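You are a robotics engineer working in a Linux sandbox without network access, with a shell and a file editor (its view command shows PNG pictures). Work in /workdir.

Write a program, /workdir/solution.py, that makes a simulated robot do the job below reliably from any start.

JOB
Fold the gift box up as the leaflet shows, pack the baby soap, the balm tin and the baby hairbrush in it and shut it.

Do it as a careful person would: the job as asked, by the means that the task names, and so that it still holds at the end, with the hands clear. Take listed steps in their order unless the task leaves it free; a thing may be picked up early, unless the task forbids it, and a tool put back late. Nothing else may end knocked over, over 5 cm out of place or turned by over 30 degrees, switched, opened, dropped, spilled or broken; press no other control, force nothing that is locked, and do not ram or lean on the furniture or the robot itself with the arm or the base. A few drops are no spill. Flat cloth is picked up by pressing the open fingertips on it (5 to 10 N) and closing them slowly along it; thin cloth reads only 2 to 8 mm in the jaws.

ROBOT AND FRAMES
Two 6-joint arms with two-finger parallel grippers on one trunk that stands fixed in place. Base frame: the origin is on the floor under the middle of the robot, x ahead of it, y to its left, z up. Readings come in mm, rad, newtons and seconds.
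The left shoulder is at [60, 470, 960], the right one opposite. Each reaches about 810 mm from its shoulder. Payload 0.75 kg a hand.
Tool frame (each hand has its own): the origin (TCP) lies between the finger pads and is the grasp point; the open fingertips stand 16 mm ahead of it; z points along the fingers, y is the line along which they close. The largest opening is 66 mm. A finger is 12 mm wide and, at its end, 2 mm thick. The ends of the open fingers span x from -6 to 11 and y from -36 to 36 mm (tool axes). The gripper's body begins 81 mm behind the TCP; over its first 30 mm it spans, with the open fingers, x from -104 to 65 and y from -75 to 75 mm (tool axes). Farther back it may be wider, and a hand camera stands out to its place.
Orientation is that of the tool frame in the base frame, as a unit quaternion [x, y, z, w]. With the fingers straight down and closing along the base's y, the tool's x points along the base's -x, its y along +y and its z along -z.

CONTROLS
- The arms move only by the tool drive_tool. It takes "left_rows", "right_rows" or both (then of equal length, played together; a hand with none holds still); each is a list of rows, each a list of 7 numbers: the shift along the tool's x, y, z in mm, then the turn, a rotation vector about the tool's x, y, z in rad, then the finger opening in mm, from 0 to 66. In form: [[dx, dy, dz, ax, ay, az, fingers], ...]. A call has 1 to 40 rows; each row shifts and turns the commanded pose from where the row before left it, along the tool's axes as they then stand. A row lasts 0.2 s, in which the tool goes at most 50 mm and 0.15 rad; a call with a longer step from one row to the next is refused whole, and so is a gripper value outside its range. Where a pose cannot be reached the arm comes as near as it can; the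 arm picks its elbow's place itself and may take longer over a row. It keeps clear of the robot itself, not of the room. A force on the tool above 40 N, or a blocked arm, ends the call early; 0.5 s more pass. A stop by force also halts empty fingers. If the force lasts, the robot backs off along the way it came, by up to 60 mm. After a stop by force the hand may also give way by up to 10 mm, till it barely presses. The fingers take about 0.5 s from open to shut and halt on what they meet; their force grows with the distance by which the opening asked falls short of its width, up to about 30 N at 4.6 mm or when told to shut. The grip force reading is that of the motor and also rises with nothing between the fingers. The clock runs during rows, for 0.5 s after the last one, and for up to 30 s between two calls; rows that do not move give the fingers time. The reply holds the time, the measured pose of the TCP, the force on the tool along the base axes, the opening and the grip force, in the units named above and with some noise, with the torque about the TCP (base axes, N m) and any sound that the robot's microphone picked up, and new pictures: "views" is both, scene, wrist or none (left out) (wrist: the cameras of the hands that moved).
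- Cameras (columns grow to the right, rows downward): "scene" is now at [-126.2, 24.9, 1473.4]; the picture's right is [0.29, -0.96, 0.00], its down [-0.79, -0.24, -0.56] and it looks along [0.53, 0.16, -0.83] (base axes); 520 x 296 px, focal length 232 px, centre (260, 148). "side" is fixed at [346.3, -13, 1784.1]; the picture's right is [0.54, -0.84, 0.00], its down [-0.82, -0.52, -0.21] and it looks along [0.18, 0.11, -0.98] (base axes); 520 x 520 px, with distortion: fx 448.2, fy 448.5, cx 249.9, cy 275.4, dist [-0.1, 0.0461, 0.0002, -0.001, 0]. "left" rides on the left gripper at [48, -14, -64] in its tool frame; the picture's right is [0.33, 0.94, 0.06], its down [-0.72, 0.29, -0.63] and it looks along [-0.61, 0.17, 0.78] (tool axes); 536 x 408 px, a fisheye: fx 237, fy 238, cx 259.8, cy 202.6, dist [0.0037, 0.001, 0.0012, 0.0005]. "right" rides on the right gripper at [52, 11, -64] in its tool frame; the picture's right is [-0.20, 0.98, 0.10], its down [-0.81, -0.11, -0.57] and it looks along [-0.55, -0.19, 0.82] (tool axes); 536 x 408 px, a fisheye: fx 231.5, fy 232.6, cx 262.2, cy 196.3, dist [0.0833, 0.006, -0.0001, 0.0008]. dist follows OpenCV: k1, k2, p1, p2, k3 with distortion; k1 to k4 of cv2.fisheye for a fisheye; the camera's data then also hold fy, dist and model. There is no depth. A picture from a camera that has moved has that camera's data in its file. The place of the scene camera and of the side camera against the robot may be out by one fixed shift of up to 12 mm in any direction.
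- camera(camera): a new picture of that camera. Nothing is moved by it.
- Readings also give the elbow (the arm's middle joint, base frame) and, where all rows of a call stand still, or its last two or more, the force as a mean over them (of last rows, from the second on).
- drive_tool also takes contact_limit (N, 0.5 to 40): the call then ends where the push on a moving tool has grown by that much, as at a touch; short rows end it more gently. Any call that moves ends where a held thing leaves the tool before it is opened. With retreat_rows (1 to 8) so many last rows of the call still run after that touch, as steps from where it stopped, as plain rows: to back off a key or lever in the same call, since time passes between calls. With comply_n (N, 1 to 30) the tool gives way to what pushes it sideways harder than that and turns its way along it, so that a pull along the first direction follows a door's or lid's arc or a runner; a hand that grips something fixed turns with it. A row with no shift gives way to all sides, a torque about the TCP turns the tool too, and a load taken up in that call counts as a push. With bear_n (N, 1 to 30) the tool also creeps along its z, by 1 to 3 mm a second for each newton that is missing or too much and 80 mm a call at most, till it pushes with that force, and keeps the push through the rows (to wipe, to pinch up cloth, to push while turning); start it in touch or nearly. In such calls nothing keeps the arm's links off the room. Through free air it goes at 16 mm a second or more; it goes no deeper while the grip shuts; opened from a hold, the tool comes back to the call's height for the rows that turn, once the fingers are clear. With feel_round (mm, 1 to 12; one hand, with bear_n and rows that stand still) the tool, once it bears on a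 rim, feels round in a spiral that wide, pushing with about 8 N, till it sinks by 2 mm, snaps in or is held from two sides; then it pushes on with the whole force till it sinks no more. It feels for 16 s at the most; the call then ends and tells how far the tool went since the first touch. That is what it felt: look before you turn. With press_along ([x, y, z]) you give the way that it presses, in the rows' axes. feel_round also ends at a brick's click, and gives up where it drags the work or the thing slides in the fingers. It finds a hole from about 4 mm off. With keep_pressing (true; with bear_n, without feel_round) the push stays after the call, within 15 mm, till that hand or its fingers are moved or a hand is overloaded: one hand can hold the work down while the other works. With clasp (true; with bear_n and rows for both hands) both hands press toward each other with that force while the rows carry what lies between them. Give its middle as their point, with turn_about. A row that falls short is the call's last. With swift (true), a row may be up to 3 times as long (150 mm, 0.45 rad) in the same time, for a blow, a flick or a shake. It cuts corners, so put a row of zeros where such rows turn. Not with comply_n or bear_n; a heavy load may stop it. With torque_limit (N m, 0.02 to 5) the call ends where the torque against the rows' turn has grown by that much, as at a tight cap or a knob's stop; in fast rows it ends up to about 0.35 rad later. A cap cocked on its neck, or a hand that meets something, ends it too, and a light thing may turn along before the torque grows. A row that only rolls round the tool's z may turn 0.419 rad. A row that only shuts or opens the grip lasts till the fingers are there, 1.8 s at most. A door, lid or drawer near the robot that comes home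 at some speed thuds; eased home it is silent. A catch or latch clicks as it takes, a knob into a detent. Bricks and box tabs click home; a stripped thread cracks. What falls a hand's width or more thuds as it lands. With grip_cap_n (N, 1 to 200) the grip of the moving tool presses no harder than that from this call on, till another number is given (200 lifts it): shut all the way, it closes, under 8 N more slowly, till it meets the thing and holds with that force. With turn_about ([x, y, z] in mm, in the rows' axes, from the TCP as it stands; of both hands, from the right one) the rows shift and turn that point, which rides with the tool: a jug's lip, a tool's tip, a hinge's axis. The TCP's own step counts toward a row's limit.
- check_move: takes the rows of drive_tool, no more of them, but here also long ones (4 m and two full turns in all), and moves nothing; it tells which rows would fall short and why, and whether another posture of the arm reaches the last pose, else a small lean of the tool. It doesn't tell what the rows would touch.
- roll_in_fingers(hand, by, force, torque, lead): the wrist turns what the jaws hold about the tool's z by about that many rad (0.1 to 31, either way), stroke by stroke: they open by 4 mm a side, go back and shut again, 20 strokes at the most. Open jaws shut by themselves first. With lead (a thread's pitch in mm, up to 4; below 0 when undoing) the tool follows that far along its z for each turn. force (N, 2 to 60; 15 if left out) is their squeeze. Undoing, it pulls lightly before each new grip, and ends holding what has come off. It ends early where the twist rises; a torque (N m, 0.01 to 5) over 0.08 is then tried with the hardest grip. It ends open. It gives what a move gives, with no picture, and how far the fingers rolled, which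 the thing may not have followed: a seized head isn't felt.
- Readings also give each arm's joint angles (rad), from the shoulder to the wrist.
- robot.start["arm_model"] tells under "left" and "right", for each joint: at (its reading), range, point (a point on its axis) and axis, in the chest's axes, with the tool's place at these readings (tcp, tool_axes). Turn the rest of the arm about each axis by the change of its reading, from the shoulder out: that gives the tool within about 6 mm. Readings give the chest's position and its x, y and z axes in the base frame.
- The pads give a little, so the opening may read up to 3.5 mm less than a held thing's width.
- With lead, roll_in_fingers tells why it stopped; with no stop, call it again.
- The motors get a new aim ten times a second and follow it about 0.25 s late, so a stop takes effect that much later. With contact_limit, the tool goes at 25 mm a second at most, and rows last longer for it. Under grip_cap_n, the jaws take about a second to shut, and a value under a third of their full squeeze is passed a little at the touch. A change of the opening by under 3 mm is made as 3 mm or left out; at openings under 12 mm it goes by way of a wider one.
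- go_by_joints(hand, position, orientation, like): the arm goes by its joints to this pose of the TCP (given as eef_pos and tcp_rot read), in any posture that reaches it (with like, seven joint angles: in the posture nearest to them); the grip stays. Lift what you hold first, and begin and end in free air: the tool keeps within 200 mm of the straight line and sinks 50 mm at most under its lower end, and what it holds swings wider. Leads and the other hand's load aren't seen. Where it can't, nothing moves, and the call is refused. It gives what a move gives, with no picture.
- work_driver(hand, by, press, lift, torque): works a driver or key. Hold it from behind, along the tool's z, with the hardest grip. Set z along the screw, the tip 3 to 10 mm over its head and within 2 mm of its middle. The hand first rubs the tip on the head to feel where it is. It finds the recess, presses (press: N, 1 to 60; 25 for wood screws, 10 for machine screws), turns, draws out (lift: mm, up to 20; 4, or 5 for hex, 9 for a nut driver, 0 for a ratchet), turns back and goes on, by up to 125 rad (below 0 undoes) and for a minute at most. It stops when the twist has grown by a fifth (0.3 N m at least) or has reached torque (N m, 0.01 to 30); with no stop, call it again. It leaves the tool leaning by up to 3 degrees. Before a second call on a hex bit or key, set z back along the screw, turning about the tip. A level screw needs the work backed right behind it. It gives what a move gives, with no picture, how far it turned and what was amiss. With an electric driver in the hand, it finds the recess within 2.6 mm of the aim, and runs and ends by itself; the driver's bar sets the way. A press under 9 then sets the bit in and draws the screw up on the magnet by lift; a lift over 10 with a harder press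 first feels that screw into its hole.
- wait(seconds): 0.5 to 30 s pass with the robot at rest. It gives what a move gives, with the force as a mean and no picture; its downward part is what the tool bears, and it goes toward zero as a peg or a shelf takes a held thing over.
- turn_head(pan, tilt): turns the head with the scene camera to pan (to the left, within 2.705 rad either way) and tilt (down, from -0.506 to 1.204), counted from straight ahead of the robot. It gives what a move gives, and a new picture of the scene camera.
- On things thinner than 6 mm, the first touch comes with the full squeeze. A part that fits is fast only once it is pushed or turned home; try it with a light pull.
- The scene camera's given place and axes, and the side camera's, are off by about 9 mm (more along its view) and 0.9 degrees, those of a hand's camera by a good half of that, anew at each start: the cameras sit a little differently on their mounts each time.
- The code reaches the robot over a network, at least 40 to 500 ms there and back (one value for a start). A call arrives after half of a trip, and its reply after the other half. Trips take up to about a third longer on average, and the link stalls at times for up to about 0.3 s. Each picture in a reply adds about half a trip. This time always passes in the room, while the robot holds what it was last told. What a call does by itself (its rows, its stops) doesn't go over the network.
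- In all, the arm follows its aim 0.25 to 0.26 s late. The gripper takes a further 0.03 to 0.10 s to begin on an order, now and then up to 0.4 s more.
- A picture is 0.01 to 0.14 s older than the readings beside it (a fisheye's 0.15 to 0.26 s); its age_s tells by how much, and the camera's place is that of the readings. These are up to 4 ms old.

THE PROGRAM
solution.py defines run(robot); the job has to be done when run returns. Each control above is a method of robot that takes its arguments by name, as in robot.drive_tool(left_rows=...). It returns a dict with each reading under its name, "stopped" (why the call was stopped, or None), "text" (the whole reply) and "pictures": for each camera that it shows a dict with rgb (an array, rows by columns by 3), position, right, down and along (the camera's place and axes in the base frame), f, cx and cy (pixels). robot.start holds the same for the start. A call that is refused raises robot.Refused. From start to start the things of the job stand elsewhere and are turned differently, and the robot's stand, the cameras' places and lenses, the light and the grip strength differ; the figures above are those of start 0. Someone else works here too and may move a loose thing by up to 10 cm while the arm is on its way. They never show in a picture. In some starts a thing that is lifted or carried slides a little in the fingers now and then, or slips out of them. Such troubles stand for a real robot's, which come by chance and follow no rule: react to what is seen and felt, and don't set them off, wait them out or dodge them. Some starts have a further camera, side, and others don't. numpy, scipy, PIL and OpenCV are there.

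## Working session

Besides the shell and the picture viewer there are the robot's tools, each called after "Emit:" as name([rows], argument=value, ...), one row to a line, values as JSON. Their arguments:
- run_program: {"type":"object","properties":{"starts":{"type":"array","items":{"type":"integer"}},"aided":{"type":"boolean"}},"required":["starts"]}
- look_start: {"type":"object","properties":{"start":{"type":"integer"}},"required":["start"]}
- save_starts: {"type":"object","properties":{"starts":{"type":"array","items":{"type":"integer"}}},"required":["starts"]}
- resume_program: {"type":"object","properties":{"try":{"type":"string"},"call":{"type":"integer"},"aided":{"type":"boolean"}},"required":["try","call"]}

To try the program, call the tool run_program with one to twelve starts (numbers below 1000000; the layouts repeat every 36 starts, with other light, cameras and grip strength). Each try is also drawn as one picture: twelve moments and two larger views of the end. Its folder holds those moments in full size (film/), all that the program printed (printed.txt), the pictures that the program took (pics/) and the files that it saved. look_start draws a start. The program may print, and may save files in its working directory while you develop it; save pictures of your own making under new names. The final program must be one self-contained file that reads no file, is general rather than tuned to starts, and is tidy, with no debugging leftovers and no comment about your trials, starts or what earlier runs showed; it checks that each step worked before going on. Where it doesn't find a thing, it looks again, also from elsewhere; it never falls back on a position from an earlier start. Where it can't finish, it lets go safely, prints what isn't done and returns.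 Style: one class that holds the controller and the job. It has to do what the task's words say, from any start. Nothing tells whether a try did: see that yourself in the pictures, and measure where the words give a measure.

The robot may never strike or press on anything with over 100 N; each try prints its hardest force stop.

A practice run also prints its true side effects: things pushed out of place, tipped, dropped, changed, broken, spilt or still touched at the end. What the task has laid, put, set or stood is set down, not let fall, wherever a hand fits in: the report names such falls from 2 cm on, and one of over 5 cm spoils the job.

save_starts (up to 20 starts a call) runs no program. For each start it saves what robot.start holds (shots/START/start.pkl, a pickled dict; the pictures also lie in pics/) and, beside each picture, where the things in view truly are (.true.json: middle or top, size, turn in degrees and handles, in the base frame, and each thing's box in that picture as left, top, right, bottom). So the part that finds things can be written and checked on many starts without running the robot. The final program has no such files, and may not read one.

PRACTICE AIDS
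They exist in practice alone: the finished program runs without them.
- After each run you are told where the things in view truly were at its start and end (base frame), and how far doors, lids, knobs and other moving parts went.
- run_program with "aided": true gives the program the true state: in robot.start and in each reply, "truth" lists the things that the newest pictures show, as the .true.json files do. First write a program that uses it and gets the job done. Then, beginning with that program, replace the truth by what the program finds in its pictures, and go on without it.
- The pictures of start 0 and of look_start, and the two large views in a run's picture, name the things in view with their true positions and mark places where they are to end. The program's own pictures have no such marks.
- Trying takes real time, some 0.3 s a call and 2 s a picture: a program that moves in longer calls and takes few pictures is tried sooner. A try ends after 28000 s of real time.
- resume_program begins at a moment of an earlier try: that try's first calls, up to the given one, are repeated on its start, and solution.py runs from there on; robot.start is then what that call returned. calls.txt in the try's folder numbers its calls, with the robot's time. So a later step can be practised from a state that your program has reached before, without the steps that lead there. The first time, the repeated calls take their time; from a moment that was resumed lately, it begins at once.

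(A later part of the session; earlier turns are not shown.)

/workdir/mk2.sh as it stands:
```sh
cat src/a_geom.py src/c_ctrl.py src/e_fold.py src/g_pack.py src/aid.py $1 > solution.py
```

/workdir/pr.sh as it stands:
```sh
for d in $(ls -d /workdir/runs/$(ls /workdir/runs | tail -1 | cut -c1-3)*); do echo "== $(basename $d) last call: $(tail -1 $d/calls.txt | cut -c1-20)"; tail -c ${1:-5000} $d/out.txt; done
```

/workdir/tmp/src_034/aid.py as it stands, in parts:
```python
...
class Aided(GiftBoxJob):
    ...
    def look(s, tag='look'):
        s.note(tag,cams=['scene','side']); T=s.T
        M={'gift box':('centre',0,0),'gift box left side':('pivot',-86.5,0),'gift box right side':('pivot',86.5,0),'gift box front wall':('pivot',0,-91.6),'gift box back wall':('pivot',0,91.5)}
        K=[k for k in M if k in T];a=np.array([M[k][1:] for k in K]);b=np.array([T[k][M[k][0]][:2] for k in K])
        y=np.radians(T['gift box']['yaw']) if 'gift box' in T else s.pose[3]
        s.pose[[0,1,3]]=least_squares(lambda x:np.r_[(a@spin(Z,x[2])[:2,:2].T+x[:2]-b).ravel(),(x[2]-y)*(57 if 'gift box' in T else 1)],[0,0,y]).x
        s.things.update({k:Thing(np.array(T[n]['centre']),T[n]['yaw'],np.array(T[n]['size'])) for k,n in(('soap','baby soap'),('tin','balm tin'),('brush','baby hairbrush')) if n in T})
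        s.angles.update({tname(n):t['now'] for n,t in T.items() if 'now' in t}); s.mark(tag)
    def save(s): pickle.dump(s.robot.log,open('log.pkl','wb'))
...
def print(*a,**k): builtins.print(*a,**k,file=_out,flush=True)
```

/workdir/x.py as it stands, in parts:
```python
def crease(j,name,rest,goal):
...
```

```bash
cd /workdir && cat src/e_fold.py
```

```text
    # ---- Folding

    def hold_down(self, arm, hold, force):
        above, down = hold
        self.reach(arm, above)
        self.move({arm: [Way(down.tip + 7 * Z, down.rot)]})
        self.settle(arm, within=2.5)
        down = down._replace(push=-force * Z)
        self.move({arm: [down]}, pace=4)
        return down

    def here(self, arm):
        tip, rot = self.fingertips(arm)
        return Way(self.in_box(tip), spin(Z, -self.pose[3]) @ rot, self.grip[arm])

    def withdraw(self, *arms, by=70.0):
        """Ease off where the hands are, then lift them."""
        self.move({arm: [shifted(self.here(arm), lift * Z) for lift in (0, 10, by)] for arm in arms})

    def plan_bite(self, name):
        middle, out, width, places = FLAT_FOLDS[name]
        options = []
        for place, sway, roll in product(places, (-30, -15, 0, 15, 30), (-90, 90)):
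            jaws = Jaws(middle + place * np.cross(Z, out), out, pointing(bearing(-out), 0, sway, roll))
            ways = [astride(jaws, *at) for at in ((width - 62, -2, 66), (-35, BITE_TILT, 50), (-44, 25, 20))]
            options.append(((sway / 15) ** 2 + (place / 70) ** 2, [shifted(ways[0], 70 * Z), *ways], jaws))
        return self.choose(options, self.standing(but=[name]))

    def heel(self, arm, jaws):
        """How far out from the crease the inner finger stands."""
        here = self.here(arm)
        across = here.rot[:, 1] * np.sign(here.rot[:, 1] @ jaws.out)
        return (here.tip - self.opening(arm) / 2 * across - jaws.crease) @ jaws.out

    def opening(self, arm):
        return self.reading[arm + "_grip_width"]

    def bite(self, name, goal):
        """With one finger pressing beside the crease, squeeze a panel's edge with the other and roll it over."""
        arm, (_, _, jaws) = self.plan_bite(name)
        width, angle = FLAT_FOLDS[name][2], self.angles[name] + (name == "inner wall") * self.angles["wall top"]
        edge, height = width * np.cos(np.radians(angle)) + angle / 30, width * np.sin(np.radians(angle))
        level, press = astride(jaws, max(edge - 62, -width - 2), -2.6 if angle < 6 else 1, 66), BITE_PRESS
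        self.park(OTHER[arm])
        self.reach(arm, shifted(level, 70 * Z))
        self.move({arm: [shifted(level, (6 + height) * Z)]})
        self.settle(arm)
        if height > 3:
            self.move({arm: [shifted(level, 5 * Z)]}, pace=15)
        self.move({arm: [level, level._replace(push=-press * Z)]}, pace=3)
        if angle < 6:
            for tilt, cap in ((-2.6, 9), (0.5, 9), (6, 12), (15, 14), (24, 14), (BITE_TILT, 13)):
                press += 0.6 * (BITE_PRESS - self.reading[arm + "_force"][2])
                way = astride(jaws, self.heel(arm, jaws), tilt, self.opening(arm) - 3 * (tilt < 0))
                self.move({arm: [way._replace(grip=width - 1, push=-press * Z - 3 * jaws.out)] * (4 if tilt < 0 else 1)},
                          pace=0.7 if tilt > 1 else 1.5, grip_cap_n=cap)
                if self.opening(arm) < width + 0.5:
                    break
        else:
            if angle <= 30:
                steps = [(1, 9), (10, 11), (22, 12), (BITE_TILT, 12)]
            else:
                steps = [(1, 9), (15, 16)] + [(BITE_TILT, 20)] * 2 + [(min(BITE_TILT, 185 - goal), 20)] * (angle > 50)
            for n, (tilt, cap) in enumerate(steps):
                heel, opening = self.heel(arm, jaws), self.opening(arm)
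                if angle <= 30 and opening < edge + 0.5:
                    break
                least = max(opening - 13, 19, -heel * np.sin(np.radians(goal)) / np.sin(np.radians(goal - BITE_TILT)) - 3,
                            (edge + 1) * (angle <= 30))
                way = astride(jaws, heel, tilt, max(least, opening - np.interp(angle, (20, 45), (0 if n else 3, 13))))
                self.move({arm: [way._replace(grip=least, push=-press * Z)] * (1 if n else 4)},
                          pace=np.interp(angle, (5, 25), (1.2, 3)), grip_cap_n=cap)
        self.note("t%d w%.0f h%.1f g%.0f" % (tilt, self.opening(arm), self.heel(arm, jaws), self.reading[arm + "_gripper_force"]), arm)
        heel, opening = self.heel(arm, jaws), self.opening(arm)
        ways = [astride(jaws, heel, tilt, wider)._replace(push=-10 * Z) for wider in np.r_[opening:66:5, 66]]
        self.move({arm: [ways[0]._replace(grip=self.grip[arm]), *ways]})
        self.withdraw(arm)

    def plan_ear(self, name, angle=156):
        side = PANELS[name].parent
        (up, inward), out = self.side_axes(side), unit(PANELS[name].hinge)
        crease, options = PANELS[side].hinge + PANELS[name].hinge + 29 * up, []
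        sweep = np.radians(np.linspace(self.angles[name] - 18, angle, 10))
        for rot, cost in zip(ANY_TURNS, ANY_COSTS):
            ends = np.vstack([finger_section(rot, up, 18), finger_section(rot, up, -5)])
            ways = []
            for a in sweep:
                radial, ahead = np.cos(a) * out + np.sin(a) * inward, np.cos(a) * inward - np.sin(a) * out
                tip = crease + (38 - ends.mean(0) @ radial) * radial - ((ends @ ahead).max() + CARD / 2) * ahead
                ways.append(Way(tip, rot, 0.0, 1.4 * ahead * bool(ways)))
            ways = [Way(ways[0].tip + 50 * Z, rot), *ways]
            options.append((cost, ways[:2] + ways[4::3], ways))
        return self.pairs(options, [name], lambda arm: self.holds(arm, [(0, -out[1] * y) for y in (30, 55)], side), side)[0]

    def fold_ear(self, name):
        _, arm, (_, _, ways), hold = self.plan_ear(name)
        self.park(arm)
        self.hold_down(OTHER[arm], hold, 10)
        self.reach(arm, ways[0])
        self.settle(arm, within=2.5)
        self.move({arm: ways[1:2]}, pace=15)
        self.move({arm: ways[2:-1]}, pace=7)
        self.track(arm, ways[-1:] * 2, pace=7)
        self.note("ear", arm)
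        self.move({arm: [way._replace(push=ZERO) for way in ways[-2:-7:-1]]}, pace=12)
        self.withdraw(arm, by=55)
        self.withdraw(OTHER[arm])

    def true_side(self, side):
        """Set a side wall upright by pressing one of its ears down to the floor."""
        frames, options = panel_frames(np.zeros(4), self.angles), []
        for name, panel in PANELS.items():
            if panel.parent == side:
                spot = frames[name][1] + frames[name][0] @ (133.6 * unit(PANELS[side].hinge) + 120 * unit(panel.hinge))
                for rot, cost in zip(ANY_TURNS, ANY_COSTS):
                    if abs(rot[1, 0]) > 0.85 and abs(rot[2, 0]) < 0.1:
                        down = Way(np.r_[spot[:2], 45.5 + overhang(rot)], rot)
                        options.append((cost, [shifted(down, 45 * Z), down], None))
        arm, (_, (above, down), _) = self.choose(options, self.standing(but=[side]))
        self.park(OTHER[arm])
        self.reach(arm, above)
        self.move({arm: [shifted(down, 13 * Z)]})
        self.settle(arm)
        self.move({arm: [down._replace(push=-2 * Z)]}, pace=3)
        self.note("trued", arm, [arm, "side"])
        self.withdraw(arm)

    def plan_front(self, path):
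        """A hand that takes its leading fingertip along a path round the front crease, and one that holds the box."""
        options = []
        for x, sway, roll in product((-35, 0, 35), (-32, -16, 0, 16, 32), (-90, 90)):
            ways = []
            for y, z, lean, grip, *push in path:
                rot = turn(X, lean) @ pointing(90, 0, sway, roll)
                tip = PANELS["front wall"].hinge + [x, y, z + overhang(rot)] - grip / 2 * turn(X, lean) @ Y
                ways.append(Way(tip, rot, grip, np.r_[0, push]))
            ways = [shifted(ways[0], 60 * Z), *ways]
            options.append(((sway / 22) ** 2 + (x / 50) ** 2, ways[-1::-2], ways))
        spots = list(product((-45, -25, 0, 25, 45), (10, 35, 55)))
        return self.pairs(options, FRONT, lambda arm: [h for h in self.holds(arm, spots) if h[1][0].rot[2, 2] < -0.78])[0]

    def begin_front(self, path, force):
        cost, arm, (_, _, ways), hold = self.plan_front(path)
        print(cost, arm, ways[0].tip, ways[0].rot[:, 2], hold[1].tip, hold[1].rot[:, 2])
        self.park(arm)
        self.hold_down(OTHER[arm], hold, force)
        self.reach(arm, ways[0])
        self.move({arm: ways[1:2]}, grip_cap_n=200)
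        self.settle(arm, within=2)
        return arm, ways[2:]

    def front_edge(self):
        rot, shift = panel_frames(np.zeros(4), self.angles)["inner wall"]
        return (shift + rot @ [0, -195, 0] - PANELS["front wall"].hinge)[1:]

    def raise_front(self):
        """Take the inner wall's edge on a fingertip round the front crease."""
        y, z = self.front_edge()
        below = min(z - 1.5, 12)
        path = [(y - 14, z - below, 28, 0, 0, 0), (y - 1, z - below, 28, 0, 4, 0)]
        for a in np.radians(np.arange(bearing([-y, z]) + 14, 108, 12)):
            path.append((-92 * np.cos(a) - 2, 92 * np.sin(a) - below, 28, 0, np.interp(a, (0.4, 1), (5, 2)), 0))
        arm, ways = self.begin_front(path, 16)
        for way in ways:
            self.track(arm, [way])
            self.note("raise", arm, [arm, "side"])
        self.move({arm: [shifted(way, 15 * Z)._replace(push=ZERO) for way in ways[-2:-5:-1]]})
        self.withdraw(arm, by=40)
        self.withdraw(OTHER[arm])

    def roll_front(self):
        """One finger takes the inner wall over the ears and down, while the other backs the front wall."""
        y, z = self.front_edge()
        arc = np.radians(np.linspace(self.angles["front wall"] + 8, 86, 4))
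        path = [(y - 16, 66 * np.sin(arc[0]), 30, 44, 0, 0)] + [(-66 * np.cos(a), 66 * np.sin(a), 30, 44, 2, 0) for a in arc]
        arm, ways = self.begin_front(path + TUCK_PATH, 17)
        for way in ways:
            self.track(arm, [way])
        for grip in (19, 13, 7, 0):
            way = shifted(ways[-1], (max(grip + 4, 9) - ways[-1].grip) / 2 * Y)
            self.move({arm: [way._replace(grip=grip, push=ZERO)] * 3})
            self.note("pinch %.1f" % self.opening(arm), arm, [arm, "side"])
        self.move({arm: [self.here(arm)._replace(grip=66.0)] * 4})
        self.withdraw(arm)
        self.withdraw(OTHER[arm])

    def press_front(self, x):
        """Press the rolled wall's crest, so that its tabs go into their slots."""
        options = []
        for rot, cost in zip(ANY_TURNS, ANY_COSTS):
            if abs(rot[1, 0]) > 0.85 and abs(rot[2, 0]) < 0.1:
                down = Way(np.array([x, -86, WALL + 3 + overhang(rot)]), rot)
                options.append((cost, [shifted(down, 45 * Z), down], None))
        arm, (_, (above, down), _) = self.choose(options, self.standing(but=FRONT))
        self.park(OTHER[arm])
        self.hold_down(arm, (above, down), 5)
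        for force in (5, 12, 19, 26, 33):
            self.move({arm: [down._replace(push=-force * Z)]})
            self.note("press", arm, [arm, "side"])
        self.withdraw(arm)

    # ---- Sliding the box over the table

    def plan_stroke(self, arm, spots, step):
        """The best way to press on one of these spots and carry it along with a step of the box's pose."""
        shift, options = step[:3] @ spin(Z, self.pose[3]), []
        for cost, (above, down), _ in self.holds(arm, spots):
            tips = [spin(Z, t * step[3]) @ down.tip + t * shift for t in np.linspace(0, 1, 4)]
            pushes = DRAG_FORCE * (0.5 * unit(np.gradient(tips, axis=0)) - Z)
            ways = [above, *[Way(tip, down.rot, 0.0, push) for tip, push in zip(tips, pushes)]]
            options.append((cost + abs(down.tip[1] - spots[0][1]) / 40 + abs(down.tip[0]) / 40, ways, None))
        rated = self.rate(arm, options, self.standing())
        return rated[0][1][1] if rated else None

    def plan_slide(self, gap):
        """Strokes that take the box some of the way: of both hands, which can turn it too, else of one."""
        flat = set(PANELS) - set(self.standing())
        ends = {"right": (("inner wall", -170), ("front wall", -116), ("floor", -30), ("floor", 40)),
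                "left": (("flap", 333), ("lid", 280), ("lid", 220))}
        spots = {arm: [(x, y) for name, y in ends[arm] if name in flat for x in (0, -40)] for arm in ARMS}
        for share in (1, 0.6):
            strokes = {arm: self.plan_stroke(arm, spots[arm], share * gap) for arm in ARMS}
            if all(strokes.values()):
                return strokes
        for share, arm in product((1, 0.6, 0.3), ARMS):
            stroke = self.plan_stroke(arm, [(0, 116), (0, 0), (0, 228)], share * gap * [1, 1, 0, 0])
            if stroke:
                return {arm: stroke}
        raise Setback("the box is out of reach")

    def slide_box(self, goal):
        for _ in range(8):
            gap = (goal - self.pose) * [1, 1, 0, 1]
            if np.hypot(*gap[:2]) < 13 and abs(gap[3]) < 0.06:
                return
            strokes = self.plan_slide(gap)
            for arm in ARMS:
                self.park(arm)
            for arm, ways in strokes.items():
                self.hold_down(arm, ways[:2], DRAG_FORCE)
            self.move({arm: ways[1:2] for arm, ways in strokes.items()})
            self.move({arm: ways[2:] for arm, ways in strokes.items()}, pace=6)
            self.note("slid", arm)
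            self.withdraw(*strokes)
            self.look()
        raise Setback("the box does not slide as it should")
```

```bash
cd /workdir && cat src/g_pack.py src/aid.py dry.py tmp/ld.py show.py
```

```text
    # ---- Carrying the loose things

    def plan_carry(self, name, places):
        """The best arm, grasp and release that take a thing to one of these places (cost, x, y, heading)."""
        thing = self.things.pop(name)
        centre, heading = self.in_box(thing.centre), thing.heading - np.degrees(self.pose[3])
        grasps = []
        for about, lean, sway in product(range(0, 360, 30 if name == "tin" else 180), range(-40, 41, 10), (-10, 0, 10)):
            rot = pointing(heading + about, lean, sway)
            opening = min(66.0, thing.size[1] + 20)
            height = 2 + overhang(rot) + opening / 2 * abs(rot[2, 1])
            tip = np.r_[centre[:2], 13] + rot[:, 2] * (height - 13) / rot[2, 2]
            grasp = Way(tip, rot, opening)
            grasps.append(((lean / 25) ** 2 + (sway / 8) ** 2, [shifted(grasp, 80 * Z), grasp], None))
        best = (np.inf,)
        for arm in ARMS:
            options = []
            for (cost, (_, (_, grasp), _), _), (own, x, y, turned) in product(self.rate(arm, grasps, self.standing())[:40], places):
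                rot = turn(Z, turned - heading)
                release = Way(rot @ (grasp.tip - centre) + [x, y, centre[2]], rot @ grasp.rot, thing.size[1] + 9)
                options.append((cost + own, [shifted(release, 80 * Z), release], (grasp, release)))
            for cost, option, _ in self.rate(arm, options, self.standing())[:1]:
                best = min(best, (cost, arm, *option[2]), key=lambda b: b[0])
        self.things[name] = thing
        return best

    def carry(self, name, places):
        _, arm, grasp, release = self.plan_carry(name, places)
        print(name, _, arm, grasp.rot[:, 2], release.tip)
        self.park(OTHER[arm])
        self.reach(arm, shifted(grasp, 80 * Z))
        self.move({arm: [shifted(grasp, 28 * Z)]})
        self.settle(arm, within=2)
        self.move({arm: [grasp]}, pace=10)
        self.move({arm: [grasp._replace(grip=0.0)] * 6}, grip_cap_n=9)
        print(self.reading[arm + "_grip_width"])
        held, placed = grasp._replace(grip=0.0), release._replace(grip=0.0)
        self.things.pop(name)
        self.move({arm: [shifted(held, 15 * Z), shifted(held, 80 * Z)]}, pace=15)
        self.reach(arm, shifted(placed, 80 * Z))
        self.settle(arm, within=2.5)
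        self.move({arm: [shifted(placed, 12 * Z), placed._replace(push=-1.5 * Z)]}, pace=12)
        print(self.reading[arm + "_grip_width"], self.miss(arm))
        self.move({arm: [release] * 3}, grip_cap_n=200)
        self.withdraw(arm, by=80)

import pickle, time
np.set_printoptions(precision=2, suppress=True, linewidth=200)
exec(open('/workdir/cal.py').read())
class Logged:
    def __init__(s, robot): s.robot=robot; s.start=robot.start; s.Refused=robot.Refused; s.log=[dict(tag='start',r=robot.start)]
    def __getattr__(s, name):
        def call(**k):
            r=getattr(s.robot,name)(**k); s.log.append(dict(tag=name,r=r))
            if name=='drive_tool':
                for l in r['text'].split('\n'):
                    if 'reach' in l or 'short' in l or 'sound' in l or 'heard' in l or 'click' in l: print('   !',len(s.log)-1,l[:200])
            return r
        return call
def tname(n): return n[9:].replace('lid wing','wing').replace('lid flap','flap')
class Aided(GiftBoxJob):
    def __init__(s, robot, resume=None):
        super().__init__(Logged(robot))
        if resume:
            import glob
            L=pickle.load(open(glob.glob(f'/workdir/runs/{resume[0]}*')[0]+'/log.pkl','rb'))
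            s.__dict__.update(eval([e for e in L if e['tag']==resume[1] and 'state' in e][-1]['state'],{**globals(),'array':lambda a,shape=None,dtype=None:np.array(a,dtype).reshape(shape or np.shape(a)),'float64':float,'uint8':np.uint8,'inf':np.inf}))
            return
        x=[t for t in robot.start['truth'] if t['name']=='gift box'][0]['centre'][0]
        c=CAL[min(CAL,key=lambda k:abs(k-x))]; s.pose=np.array(c['pose'])
        for a in ARMS: s.offsets[a]=np.radians(c[a][0]); s.shift[a]=np.array(c[a][1])
    def drive(s, steps, **o):
        super().drive(steps, **o)
        s.robot.log[-1]['cmd']={a:dict(qc=inverse(a,*s.command[a]),aim=s.aim[a].copy(),push=s.push[a],sense=s.sense[a].copy()) for a in steps}
    def settle(s, arm, **k):
        m=np.linalg.norm(s.miss(arm));n=len(s.robot.log);super().settle(arm,**k);s.robot.log[0].setdefault('settle',[]).append((arm[0],round(m,1),round(np.linalg.norm(s.miss(arm)),1),len(s.robot.log)-n))
    def mark(s, tag):
        with np.printoptions(precision=9,threshold=99999):
            s.robot.log[-1].update(tag=tag,state=repr({k:v for k,v in s.__dict__.items() if k not in('robot','reading','T')}))
        pass
    def note(s, tag, arm=None, cams=None):
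        s.T={}
        for c in cams or [arm or 'scene']:
            s.T.update({t['name']:t for t in s.robot.camera(camera=c)['truth']}); s.robot.log[-1]['tag']=tag
        I=lambda a:','.join('%.0f'%x for x in a); R=spin(Z,s.pose[3]); b=s.T.get('gift box')
        print(f'#{len(s.robot.log)-1}',tag,*[f"{a[0]}:m({I(s.miss(a))}) F({I(np.array(s.reading[a+'_force'])@R)})" for a in ([arm]+[OTHER[arm]]*int(s.push[OTHER[arm]].any()) if arm else [])],
              *[f"{tname(n).replace('left ','L').replace('right ','R').replace(' ','')}={t['now']:.0f}" for n,t in sorted(s.T.items()) if 'now' in t and abs(t['now']-s.angles[tname(n)])>1.5],
              f"box({I(s.in_box(b['centre']))},{b['yaw']-np.degrees(s.pose[3]):.0f},t{b['tilt']})" if b and (abs(s.in_box(b['centre'])).max()>1.5 or b['tilt'] or abs(b['yaw']-np.degrees(s.pose[3]))>1) else '')
    def look(s, tag='look'):
        s.note(tag,cams=['scene','side']); T=s.T
        M={'gift box':('centre',0,0),'gift box left side':('pivot',-86.5,0),'gift box right side':('pivot',86.5,0),'gift box front wall':('pivot',0,-91.6),'gift box back wall':('pivot',0,91.5)}
        K=[k for k in M if k in T];a=np.array([M[k][1:] for k in K]);b=np.array([T[k][M[k][0]][:2] for k in K])
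        y=np.radians(T['gift box']['yaw']) if 'gift box' in T else s.pose[3]
        s.pose[[0,1,3]]=least_squares(lambda x:np.r_[(a@spin(Z,x[2])[:2,:2].T+x[:2]-b).ravel(),(x[2]-y)*(57 if 'gift box' in T else 1)],[0,0,y]).x
        s.things.update({k:Thing(np.array(T[n]['centre']),T[n]['yaw'],np.array(T[n]['size'])) for k,n in(('soap','baby soap'),('tin','balm tin'),('brush','baby hairbrush')) if n in T})
        s.angles.update({tname(n):t['now'] for n,t in T.items() if 'now' in t}); s.mark(tag)
    def save(s): pickle.dump(s.robot.log,open('log.pkl','wb'))
import builtins
_out=open('out.txt','w')
def print(*a,**k): builtins.print(*a,**k,file=_out,flush=True)
# kinematic dry run of solution.py: python3 dry.py START
import sys,pickle,json,time,os
exec(open('/workdir/solution.py').read());os.chdir('/workdir/tmp')
print=builtins.print
class Fake:
    Refused=RuntimeError
    def __init__(s,n):
        s.start=pickle.load(open(f'/workdir/shots/{n}/start.pkl','rb'));import glob
        T=json.load(open(glob.glob(f'/workdir/shots/{n}/pics/*scene*.true.json')[0]));s.start['truth']=T if isinstance(T,list) else T['things']
        s.r=dict(s.start);s.rows=0
    def drive_tool(s,**k):
        r=s.r=dict(s.r);r['stopped']=None;r['text']=''
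        for a in ARMS:
            p=np.array(r[a+'_eef_pos']);R=Rotation.from_quat(r[a+'_tcp_rot']).as_matrix()
            for w in k.get(a+'_rows',[]): p=p+R@w[:3];R=R@Rotation.from_rotvec(w[3:6]).as_matrix();r[a+'_grip_width']=w[6];s.rows+=1
            r[a+'_eef_pos']=p;r[a+'_tcp_rot']=Rotation.from_matrix(R).as_quat();r[a+'_joint angles']=np.insert(inverse(a,p,R),2,0)
        return r
    def camera(s,camera): return s.start
f=Fake(int(sys.argv[1]));t=time.time();run(f);print('cpu',time.time()-t,'rows',f.rows)
import sys,pickle,glob
exec(open('/workdir/solution.py').read())
print=builtins.print
def load(run,tag):
    global L
    L=pickle.load(open(glob.glob(f'/workdir/runs/{run}*')[0]+'/log.pkl','rb'))
    class R: start=L[0]['r'];Refused=Exception
    return Aided(R,(run,tag))
import sys,pickle,glob
from lib0 import *
# usage: show.py run cam [first last step] ; rectified crop round the box for side cam
run=sorted(glob.glob(f'runs/{sys.argv[1]}*'))[-1];L=pickle.load(open(run+'/log.pkl','rb'));cams=sys.argv[2].split(',')
I=[];b=None
for i,e in enumerate(L):
    for t in e['r'].get('truth') or []:
        if t['name']=='gift box': b=t['centre']
    for cam in cams:
        c=e['r'].get('pictures',{}).get(cam)
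        if c is None or i==0: continue
        im=c['rgb']
        if cam in('side','scene'):
            u=proj(c,np.array(b)+[0,0,30]);w=105 if cam=='side' else 70
            im=cv2.warpAffine(im,np.array([[200/w,0,200-u[0]*200/w],[0,200/w,152-u[1]*200/w]]),(400,304),flags=cv2.INTER_CUBIC)
        else: im=cv2.resize(im[::-1,::-1],(400,304),interpolation=cv2.INTER_AREA)
        im=(255*(im[:,:,::-1]/255.)**.75).astype(np.uint8).copy();cv2.putText(im,f"{i} {e['tag']}",(3,14),0,.5,(0,255,255),1);I.append(im)
if len(sys.argv)>3: I=eval('I['+sys.argv[3]+']')
I+=[I[0]*0]*(-len(I)%4) if len(I)>4 else []
cv2.imwrite('tmp/a.png',np.vstack([np.hstack(I[i:i+4]) for i in range(0,len(I),4)]))
```

```bash
cd /workdir && cat x.py && cat vis.py lib0.py && cat cal.py && ls tmp runs | tr '\n' ' '
```

```text
def crease(j,name,rest,goal):
    for k in range(9):
        if j.angles[name]+(name=='inner wall')*j.angles['wall top']>=rest: break
        try: j.bite(name,goal)
        except Setback as e:
            print(name,e)
            for a in ARMS:
                if j.tip_in_box(a)[2]<40: j.withdraw(a)
        j.look(name)
def run(robot):
    j=Aided(robot,resume=('077','rolled'))
    def ang(t):
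        j.note(t,'right',['right','side']);a=[j.T['gift box '+n]['now'] for n in('front wall','wall top','inner wall')];c=np.radians(np.cumsum(a));print('    ',a,-91.6-np.cos(c)@[49.1,6.8,49],np.sin(c)@[49.1,6.8,49])
    try:
        path=[(22,42,0,0,0,0)]+[(y,z,0,0,-2,0) for y,z in((10,42),(4,42),(-2,42),(-8,41),(-14,39),(-20,37))]
        arm,ways=j.begin_front(path,14)
        for w in ways: j.track(arm,[w]);ang('pull')
        j.withdraw(arm);j.withdraw(OTHER[arm]);ang('end')
    except Exception as e:
        import traceback;print(traceback.format_exc()[-400:])
    finally: j.save()
from scipy.spatial import cKDTree
from scipy.ndimage import map_coordinates
from scipy.optimize import least_squares
CARD=1.0
def sym(h): return h+[(-x,y) for x,y in h[::-1]]
def mirror(p): return [(-x,y) for x,y in p[::-1]]
SIDE=[(86.5,-88.2),(135.5,-88.2),(135.5,88.2),(86.5,88.2)]
FEAR=[(90.5,-147.3),(123.5,-147.3),(133.6,-127.4),(133.6,-88.2),(90.5,-88.2)]
BEAR=[(90.5,88.2),(133.6,88.2),(133.6,126.1),(123.5,146.1),(90.5,146.1)]
WING=[(82,147.5),(96.6,153.7),(108.8,167.3),(122.8,192.9),(122.8,292.6),(82,309)]
# name: parent, hinge point, hinge axis, outline
PANELS={
 'base':(None,None,None,sym([(86.5,-91.6),(86.5,91.5)])),
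 'sideR':('base',(86.5,0),(0,-1),SIDE),'sideL':('base',(-86.5,0),(0,1),mirror(SIDE)),
 'fearR':('sideR',(0,-88.2),(-1,0),FEAR),'fearL':('sideL',(0,-88.2),(-1,0),mirror(FEAR)),
 'bearR':('sideR',(0,88.2),(1,0),BEAR),'bearL':('sideL',(0,88.2),(1,0),mirror(BEAR)),
 'front':('base',(0,-91.6),(-1,0),sym([(87.5,-140.7),(87.5,-91.6)])),
 'top':('front',(0,-140.7),(-1,0),sym([(84,-147.5),(84,-140.7)])),
 'inner':('top',(0,-147.5),(-1,0),sym([(29.8,-193.6),(31.8,-196.5),(63.3,-196.5),(65.3,-193.6),(80.8,-193.6),(83.6,-147.5)])),
 'back':('base',(0,91.5),(1,0),sym([(87.5,91.5),(87.5,140.5)])),
 'lid':('back',(0,140.5),(1,0),sym([(82,140.5),(82,315.9)])),
 'wingR':('lid',(82,0),(0,-1),WING),'wingL':('lid',(-82,0),(0,1),mirror(WING)),
 'flap':('lid',(0,313.8),(1,0),sym([(77.8,313.8),(65.1,356)])),
}
def to_pixels(c,d):
    x,y,z=d[...,0],d[...,1],d[...,2]
    if c.get('model')=='fisheye':
        r=np.hypot(x,y)+1e-9;t=np.arctan2(r,z);k=c['dist'];t2=t*t
        s=t*(1+t2*(k[0]+t2*(k[1]+t2*(k[2]+t2*k[3]))))/r
        u,v=x*s,y*s
    else:
        z=np.maximum(z,1e-3);u,v=x/z,y/z
        if 'dist' in c:
            k1,k2,p1,p2,k3=c['dist'];r2=u*u+v*v;s=1+k1*r2+k2*r2**2+k3*r2**3
            u,v=u*s+2*p1*u*v+p2*(r2+2*u*u),v*s+p1*(r2+2*v*v)+2*p2*u*v
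    return np.stack([c['cx']+c['f']*u,c['cy']+c.get('fy',c['f'])*v],-1)
def to_rays(c,px):
    m=(np.asarray(px,float)-[c['cx'],c['cy']])/[c['f'],c.get('fy',c['f'])]
    if c.get('model')=='fisheye':
        r=np.linalg.norm(m,axis=-1)+1e-9;t=r.copy();k=c['dist']
        for _ in range(12):
            t2=t*t;t=0.5*t+0.5*r/(1+t2*(k[0]+t2*(k[1]+t2*(k[2]+t2*k[3]))))
        return np.concatenate([m*(np.sin(t)/r)[...,None],np.cos(t)[...,None]],-1)
    d=np.concatenate([m,np.ones_like(m[...,:1])],-1)
    if 'dist' in c:
        for _ in range(8): d[...,:2]+=(px-to_pixels(c,d))/c['f']
    return d/np.linalg.norm(d,axis=-1,keepdims=True)
def card_edges(c,step=3):
    im=cv2.GaussianBlur(c['rgb'].astype(np.float32),(0,0),0.7)
    r,g=im[...,0],im[...,1]
    m=cv2.morphologyEx(((g-r)/(g+r+20)>0.17).astype(np.uint8),cv2.MORPH_OPEN,np.ones((3,3)))
    P=[];N=[]
    for k in cv2.findContours(m,cv2.RETR_LIST,cv2.CHAIN_APPROX_NONE)[0]:
        k=k[:,0].astype(float)
        if len(k)<30: continue
        t=np.roll(k,-3,0)-np.roll(k,3,0);t/=np.linalg.norm(t,axis=1)[:,None]+1e-9
        P.append(k[::step]);N.append(np.c_[-t[:,1],t[:,0]][::step])
    if not P: return np.zeros((0,2)),np.zeros((0,2)),m
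    P=np.vstack(P);N=np.vstack(N);t=np.arange(-4,5.01,.5)
    S=P[:,None]+t[:,None]*N[:,None]
    a=map_coordinates(r,[S[...,1],S[...,0]],order=1)
    d=np.maximum(a[:,2:]-a[:,:-2],0);w=np.maximum(d-0.6*d.max(1,keepdims=True),0)+1e-9
    off=(w*t[1:-1]).sum(1)/w.sum(1)
    out=a[:,-4:].min(1);ins=a[:,:3].mean(1)
    ok=(out>55)&(out>1.5*ins+15)&(ins>0.01)&(abs(off)<3)
    return (P+(off[:,None]-0.3)*N)[ok],N[ok],m
def panel_frames(pose,ang):
    F={'base':(rz(pose[3]),np.array(pose[:3],float))}
    for n,(par,hp,ax,_) in PANELS.items():
        if par:
            R,p=F[par];a=np.radians(ang.get(n,0.));A=rx(a*ax[0]) if ax[0] else ry(a*ax[1]);h=np.array([*hp,0.])
            F[n]=(R@A,p+R@(h-A@h))
    return F
NAMES=list(PANELS)
def _edges():
    E=[];S=[]
    for i,n in enumerate(NAMES):
        o=np.array(PANELS[n][3],float)
        for j,z in enumerate((-CARD/2,CARD/2)):
            for a,b in zip(o,np.roll(o,-1,0)):
                k=int(np.ceil(np.linalg.norm(b-a)/3))
                S+=[(len(E),t,2*i+j) for t in np.arange(k)/k]
                E.append((i,*a,z,*b,z))
    return np.array(E),np.array(S)
EDGES,SAMPLES=_edges()
def edge_ends(pose,ang):
    F=panel_frames(pose,ang);i=EDGES[:,0].astype(int)
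    R=np.array([F[n][0] for n in NAMES])[i];p=np.array([F[n][1] for n in NAMES])[i]
    return np.einsum('nij,nj->ni',R,EDGES[:,1:4])+p,np.einsum('nij,nj->ni',R,EDGES[:,4:7])+p
def silhouette(c,cp,cR,A,B):
    e=SAMPLES[:,0].astype(int);D=(B-A)[e];P=A[e]+SAMPLES[:,1:2]*D
    d=(P-cp)@cR;u=to_pixels(c,d).clip(-3000,3000)
    h,w=c['rgb'].shape[:2];m=np.zeros((h*2,w*2),np.uint8)
    cut=np.flatnonzero(np.diff(SAMPLES[:,2]))+1
    loops=np.split(np.round((u*2+.5)*16).astype(np.int32),cut)
    for a,b in zip(loops[::2],loops[1::2]):
        for l in (a,b,(a+b)//2): cv2.fillPoly(m,[l],1,shift=4)
    D=D/np.linalg.norm(D,axis=1)[:,None]
    u=to_pixels(c,d+1.5*D@cR);t=to_pixels(c,d+2*D@cR)-u;n=np.c_[-t[:,1],t[:,0]]/(np.linalg.norm(t,axis=1)[:,None]+1e-9)
    ok=(d[:,2]>0.1*np.linalg.norm(d,axis=1))&(u[:,0]>3)&(u[:,0]<w-4)&(u[:,1]>3)&(u[:,1]<h-4)
    u,n,e=u[ok],n[ok],e[ok]
    at=lambda s:m[tuple(np.round((u+s*n)*2+.5).astype(int).T[::-1])]>0
    a,b=at(1.0)|at(3),at(-1.0)|at(-3)
    n=np.where(a[:,None],-n,n);ok=a!=b
    return u[ok],n[ok],e[ok],m
def match(c,cp,cR,A,B,gate):
    u,n,e,_=silhouette(c,cp,cR,A,B)
    if len(u)==0 or len(c['px'])==0: return np.zeros(0,int),np.zeros(0,int)
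    k=gate*1.5
    d,i=cKDTree(np.c_[u,k*n]).query(np.c_[c['px'],k*c['nr']])
    ok=np.flatnonzero(d<gate)
    return ok,e[i[ok]]
def edge_residual(c,cp,cR,A,B,m):
    n=np.cross(A[m[1]]-cp,B[m[1]]-cp);n/=np.linalg.norm(n,axis=1)[:,None]
    return c['f']*((n@cR)*c['rays'][m[0]]).sum(1)
def prepare(c):
    c=dict(c);c['px'],c['nr'],c['mask']=card_edges(c);c['rays']=to_rays(c,c['px'])
    c['R']=Rot.from_matrix(np.c_[c['right'],c['down'],c['along']]).as_matrix();c['p']=np.array(c['position'],float)
    return c
def expm(v): return Rot.from_rotvec(v).as_matrix()
import numpy as np, cv2
from scipy.spatial.transform import Rotation as Rot, Slerp
def proj(c,P):
    P=np.asarray(P,float); d=P-np.asarray(c['position'])
    x=d@np.asarray(c['right']);y=d@np.asarray(c['down']);z=d@np.asarray(c['along'])
    f=c['f'];fy=c.get('fy',f)
    if c.get('model')=='fisheye':
        r=np.hypot(x,y)+1e-9; th=np.arctan2(r,z);k=c['dist']
        td=th*(1+k[0]*th**2+k[1]*th**4+k[2]*th**6+k[3]*th**8)
        u,v=td*x/r,td*y/r
    else:
        u,v=x/z,y/z
        if 'dist' in c:
            k1,k2,p1,p2,k3=c['dist'];r2=u*u+v*v;s=1+k1*r2+k2*r2**2+k3*r2**3
            u,v=u*s+2*p1*u*v+p2*(r2+2*u*u),v*s+p1*(r2+2*v*v)+2*p2*u*v
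    return np.stack([c['cx']+f*u,c['cy']+fy*v],-1)
def rect(c,o,ex,ey,w,h,sc):
    xs=(np.arange(int(w*sc))/sc-w/2);ys=(np.arange(int(h*sc))/sc-h/2)
    P=np.asarray(o)+xs[None,:,None]*np.asarray(ex)+ys[:,None,None]*np.asarray(ey)
    uv=proj(c,P).astype(np.float32)
    return cv2.remap(c['rgb'],uv[...,0],uv[...,1],cv2.INTER_CUBIC)
CAL= {392: {'pose': [392.1988, 60.3413, 737.3333, 0.0814], 'left': ([1.194, 0.517, -0.347, -4.076, -4.006, -8.056], [-15.16, -1.46, -0.03]), 'right': ([-0.116, 0.116, -0.193, 0.51, 2.107, -0.624], [6.06, -0.44, -0.33])}, 457: {'pose': [457.1119, 95.026, 739.6667, 0.2429], 'left': ([0.337, 0.262, -0.215, -1.657, 0.982, -1.315], [1.41, 0.04, 0.35]), 'right': ([-0.739, 0.263, -0.19, 3.353, 3.686, -0.512], [13.19, -4.06, 0.85])}, 440: {'pose': [439.8616, 76.144, 745.6667, -0.4249], 'left': ([0.271, 0.205, 0.075, -0.806, -1.428, -3.548], [-2.67, 1.11, 1.57]), 'right': ([-0.024, -0.276, -0.191, 0.523, 1.002, 1.645], [2.59, -0.12, -1.93])}}
runs: 004_start2 005_start26 006_start26 006_start32 006_start6 007_start32 008_start26 009_start26 009_start35 010_start26 011_start6 012_start6 013_start6 014_start6 015_start6 016_start6 017_start6 018_start32 018_start6 019_start32 020_start32 021_start32 022_start32 023_start32 024_start32 025_start32 026_start32 027_start32 028_start32 029_start32 030_start32 031_start32 032_start32 033_start32 034_start32 035_start32 036_start32 037_start32 038_start32 039_start32 040_start32 041_start32 042_start32 043_start32 044_start32 045_start26 045_start32 045_start6 046_start6 047_start6 048_start26 048_start6 049_start26 049_start32 049_start6 050_start32 051_start32 052_start32 053_start32 054_start26 054_start6 055_start32 056_start32 057_start32 058_start32 059_start32 060_start32 061_start32 062_start32 063_start32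 064_start32 065_start32 066_start32 067_start32 068_start32 069_start32 070_start32 071_start32 072_start32 073_start32 074_start32 075_start32 076_start32 077_start32 078_start32  tmp: a.png an.py b.png ba.pkl ba.py ba2.py ba3.py ba4.py ba5.py cams.pkl fg.py fr.py g.py id.py it.py k.py l.py ld.py log.pkl m.py o.py o.txt out.txt sc.pkl src_034 sy.py t.py tb.py top.py top2.py tr.py ty.py val.py z.py 
```

View /workdir/start0/pics/000_side.png

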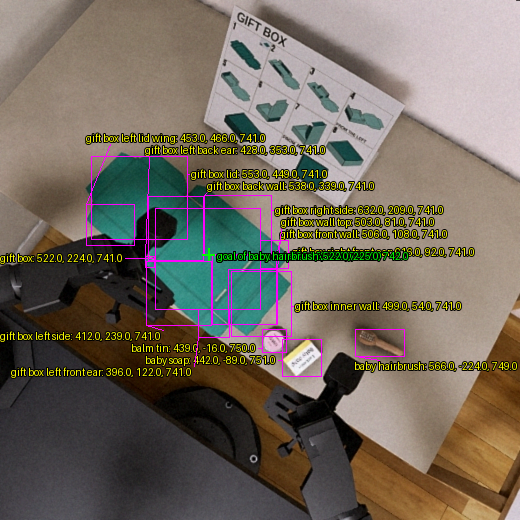

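```bash
cd /workdir && cat x0.py - > x.py <<'E'
def run(robot):
    j=Aided(robot,resume=('077','rolled'))
    try:
        for n in ('left wing','right wing','flap'): crease(j,n,97 if n=='flap' else 92,172)
        j.look('wings')
    except Exception as e:
        import traceback;print(traceback.format_exc()[-400:])
    finally: j.save()
E
sh mk2.sh x.py
```

```text
(no output)
```

Emit:
resume_program(try="077_start32", call=469, aided=true)

```text
start 32: the program ran to its end; ended at 1431 s after 247 calls; force stops 0; side effects: none; picture: runs/079_start32/film.png
truly, at the start (base frame, mm): gift box middle [457.0, 95.0, 740.0], turned 14.0 degrees; baby soap middle [346.0, -157.0, 750.0], turned 79.0 degrees; gift box inside top [457.0, 97.0, 741.0], turned 14.0 degrees; balm tin middle [319.0, -75.0, 748.0], turned 162.0 degrees; baby hairbrush middle [639.0, -236.0, 748.0], turned 158.0 degrees; gift box left side middle [349.0, 68.0, 740.0], turned to 0.0 degrees (shut 90.0, open 0.0); gift box left back ear middle [322.0, 181.0, 740.0], turned to 0.0 degrees (shut 90.0, open 0.0); gift box left front ear middle [378.0, -46.0, 740.0], turned to -0.0 degrees (shut 90.0, open 0.0); gift box inner wall middle [498.0, -72.0, 740.0], turned to 0.0 degrees (shut 90.0, open 0.0); gift box back wall middle [429.0, 208.0, 740.0], turned to -0.0 degrees (shut 90.0, open 0.0); gift box front wall middle [485.0, -18.0, 740.0], turned to -0.0 degrees (shut 90.0, open 0.0); gift box wall top middle [492.0, -45.0, 740.0], turned to -0.0 degrees (shut 90.0, open 0.0); gift box right side middle [565.0, 122.0, 740.0], turned to 0.0 degrees (shut 90.0, open 0.0); gift box left lid wing middle [304.0, 294.0, 740.0], turned to 0.0 degrees (shut 90.0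, open 0.0); gift box lid middle [402.0, 315.0, 740.0], turned to 0.0 degrees (shut 90.0, open 0.0); gift box right back ear middle [537.0, 234.0, 740.0], turned to 0.0 degrees (shut 90.0, open 0.0)
truly, at the end (base frame, mm): gift box middle [411.0, 39.0, 740.0], turned 7.0 degrees; baby soap middle [379.0, -303.0, 750.0], turned 14.0 degrees; gift box inside top [410.0, 40.0, 741.0], turned 7.0 degrees; balm tin middle [487.0, -310.0, 748.0], turned 103.0 degrees; baby hairbrush middle [639.0, -236.0, 748.0], turned 158.0 degrees; gift box lid flap middle [374.0, 347.0, 759.0], turned to 99.6 degrees (shut 90.0, open 0.0); gift box lid middle [384.0, 264.0, 740.0], turned to 0.0 degrees (shut 90.0, open 0.0); gift box right lid wing middle [462.0, 277.0, 759.0], turned to 97.9 degrees (shut 90.0, open 0.0); gift box left lid wing middle [304.0, 258.0, 759.0], turned to 95.4 degrees (shut 90.0, open 0.0); gift box back wall middle [397.0, 154.0, 740.0], turned to -0.0 degrees (shut 90.0, open 0.0); gift box left back ear middle [342.0, 123.0, 763.0], turned to 82.1 degrees (shut 90.0, open 0.0); gift box right back ear middle [458.0, 134.0, 763.0], turned to 87.3 degrees (shut 90.0, open 0.0); gift box right side middle [496.0, 49.0, 764.0], turned to 91.5 degrees (shut 90.0, open 0.0); gift box left side middle [325.0, 28.0, 764.0], turned to 91.5 degrees (shut 90.0, open 0.0); gift box left front ear middle [365.0, -56.0, 763.0], turned to 88.9 degrees (shut 90.0, open 0.0); gift box inner wall middle [422.0, -58.0, 789.0], turned to 63.5 degrees (shut 90.0, open 0.0)
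truly, parts that move: gift box left side turns from 90 (shut) to 0 (open) degrees: 0 at the start, 0 to 91.5 on the way, 91.5 at the end; gift box left back ear turns from 90 (shut) to 0 (open) degrees: 0 at the start, 0 to 82.4 on the way, 82.1 at the end; gift box left front ear turns from 90 (shut) to 0 (open) degrees: -0 at the start, -0 to 89.6 on the way, 88.9 at the end; gift box inner wall turns from 90 (shut) to 0 (open) degrees: 0 at the start, 0 to 108.2 on the way, 63.5 at the end; gift box back wall turns from 90 (shut) to 0 (open) degrees: -0 at the start, -0.1 to -0 on the way, -0 at the end; gift box front wall turns from 90 (shut) to 0 (open) degrees: -0 at the start, -0 to 89.8 on the way, 51.1 at the end; gift box wall top turns from 90 (shut) to 0 (open) degrees: -0 at the start, -0 to 70 on the way, 70 at the end; gift box right side turns from 90 (shut) to 0 (open) degrees: 0 at the start, 0 to 91.5 on the way, 91.5 at the end
```

```bash
cd /workdir && sh pr.sh
```

```text
== 079_start32 last call: 716 1430.3 s camera
#11 t15 w39 h-14.7 g0 l:m(2,1,-1) F(-4,5,28) box(-2,1,0,1,t0)
#15 left wing innerwall=106 
#28 t24 w40 h-15.6 g0 l:m(5,4,-4) F(2,0,14) Lwing=13 box(-2,1,0,0,t0)
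#32 left wing innerwall=64 Lwing=13 
#44 t35 w45 h-9.8 g7 l:m(-4,-0,-3) F(-4,1,18) Lwing=55 
#48 left wing Lwing=27 
#58 t35 w42 h-17.5 g7 l:m(-0,1,-1) F(-2,3,22) Lwing=79 
#62 left wing Lwing=41 
#74 t35 w19 h-24.6 g0 l:m(-2,2,-0) F(-3,3,23) Lwing=123 
#78 left wing Lwing=68 
#89 t13 w19 h-37.2 g0 l:m(-0,1,0) F(1,-1,22) Lwing=167 
#93 left wing Lwing=96 
#103 t35 w40 h-12.3 g0 l:m(-2,1,-4) F(1,-0,26) Rwing=14 
#107 right wing Rwing=14 box(-2,-0,0,1,t0)
#117 t35 w45 h-13.8 g6 l:m(2,-0,-3) F(6,-4,14) Rwing=58 
#121 right wing Rwing=28 box(-2,2,0,0,t0)
#130 t35 w40 h-17.4 g6 l:m(3,-1,-1) F(5,-2,16) Rwing=79 
#134 right wing Rwing=42 box(-2,1,0,1,t0)
#143 t35 w19 h-31.3 g1 l:m(2,2,-1) F(1,1,19) Rwing=140 
#147 right wing Rwing=77 box(-2,0,0,0,t0)
#158 t13 w17 h-43.3 g0 l:m(-0,-0,-1) F(2,0,20) Rwing=170 
#162 right wing Rwing=98 box(-2,0,0,0,t0)
#175 t35 w48 h-10.1 g10 l:m(1,2,-2) F(-2,6,24) frontwall=52 flap=48 box(0,2,0,-0,t0)
#179 flap frontwall=52 flap=23 box(0,2,0,-0,t0)
#191 t35 w44 h-13.7 g5 l:m(-1,2,-2) F(-1,3,20) flap=70 
#195 flap flap=36 
#207 t35 w18 h-21.3 g0 l:m(-3,1,-1) F(-3,3,21) flap=125 
#211 flap flap=68 
#224 t13 w19 h-39.8 g0 l:m(-1,0,-1) F(-2,1,25) flap=168 
#228 flap flap=96 box(1,-4,0,0,t0)
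#241 t13 w17 h-37.9 g0 l:m(-2,-0,-0) F(-1,-0,24) flap=169 
#245 flap flap=100 
#247 wings 
```

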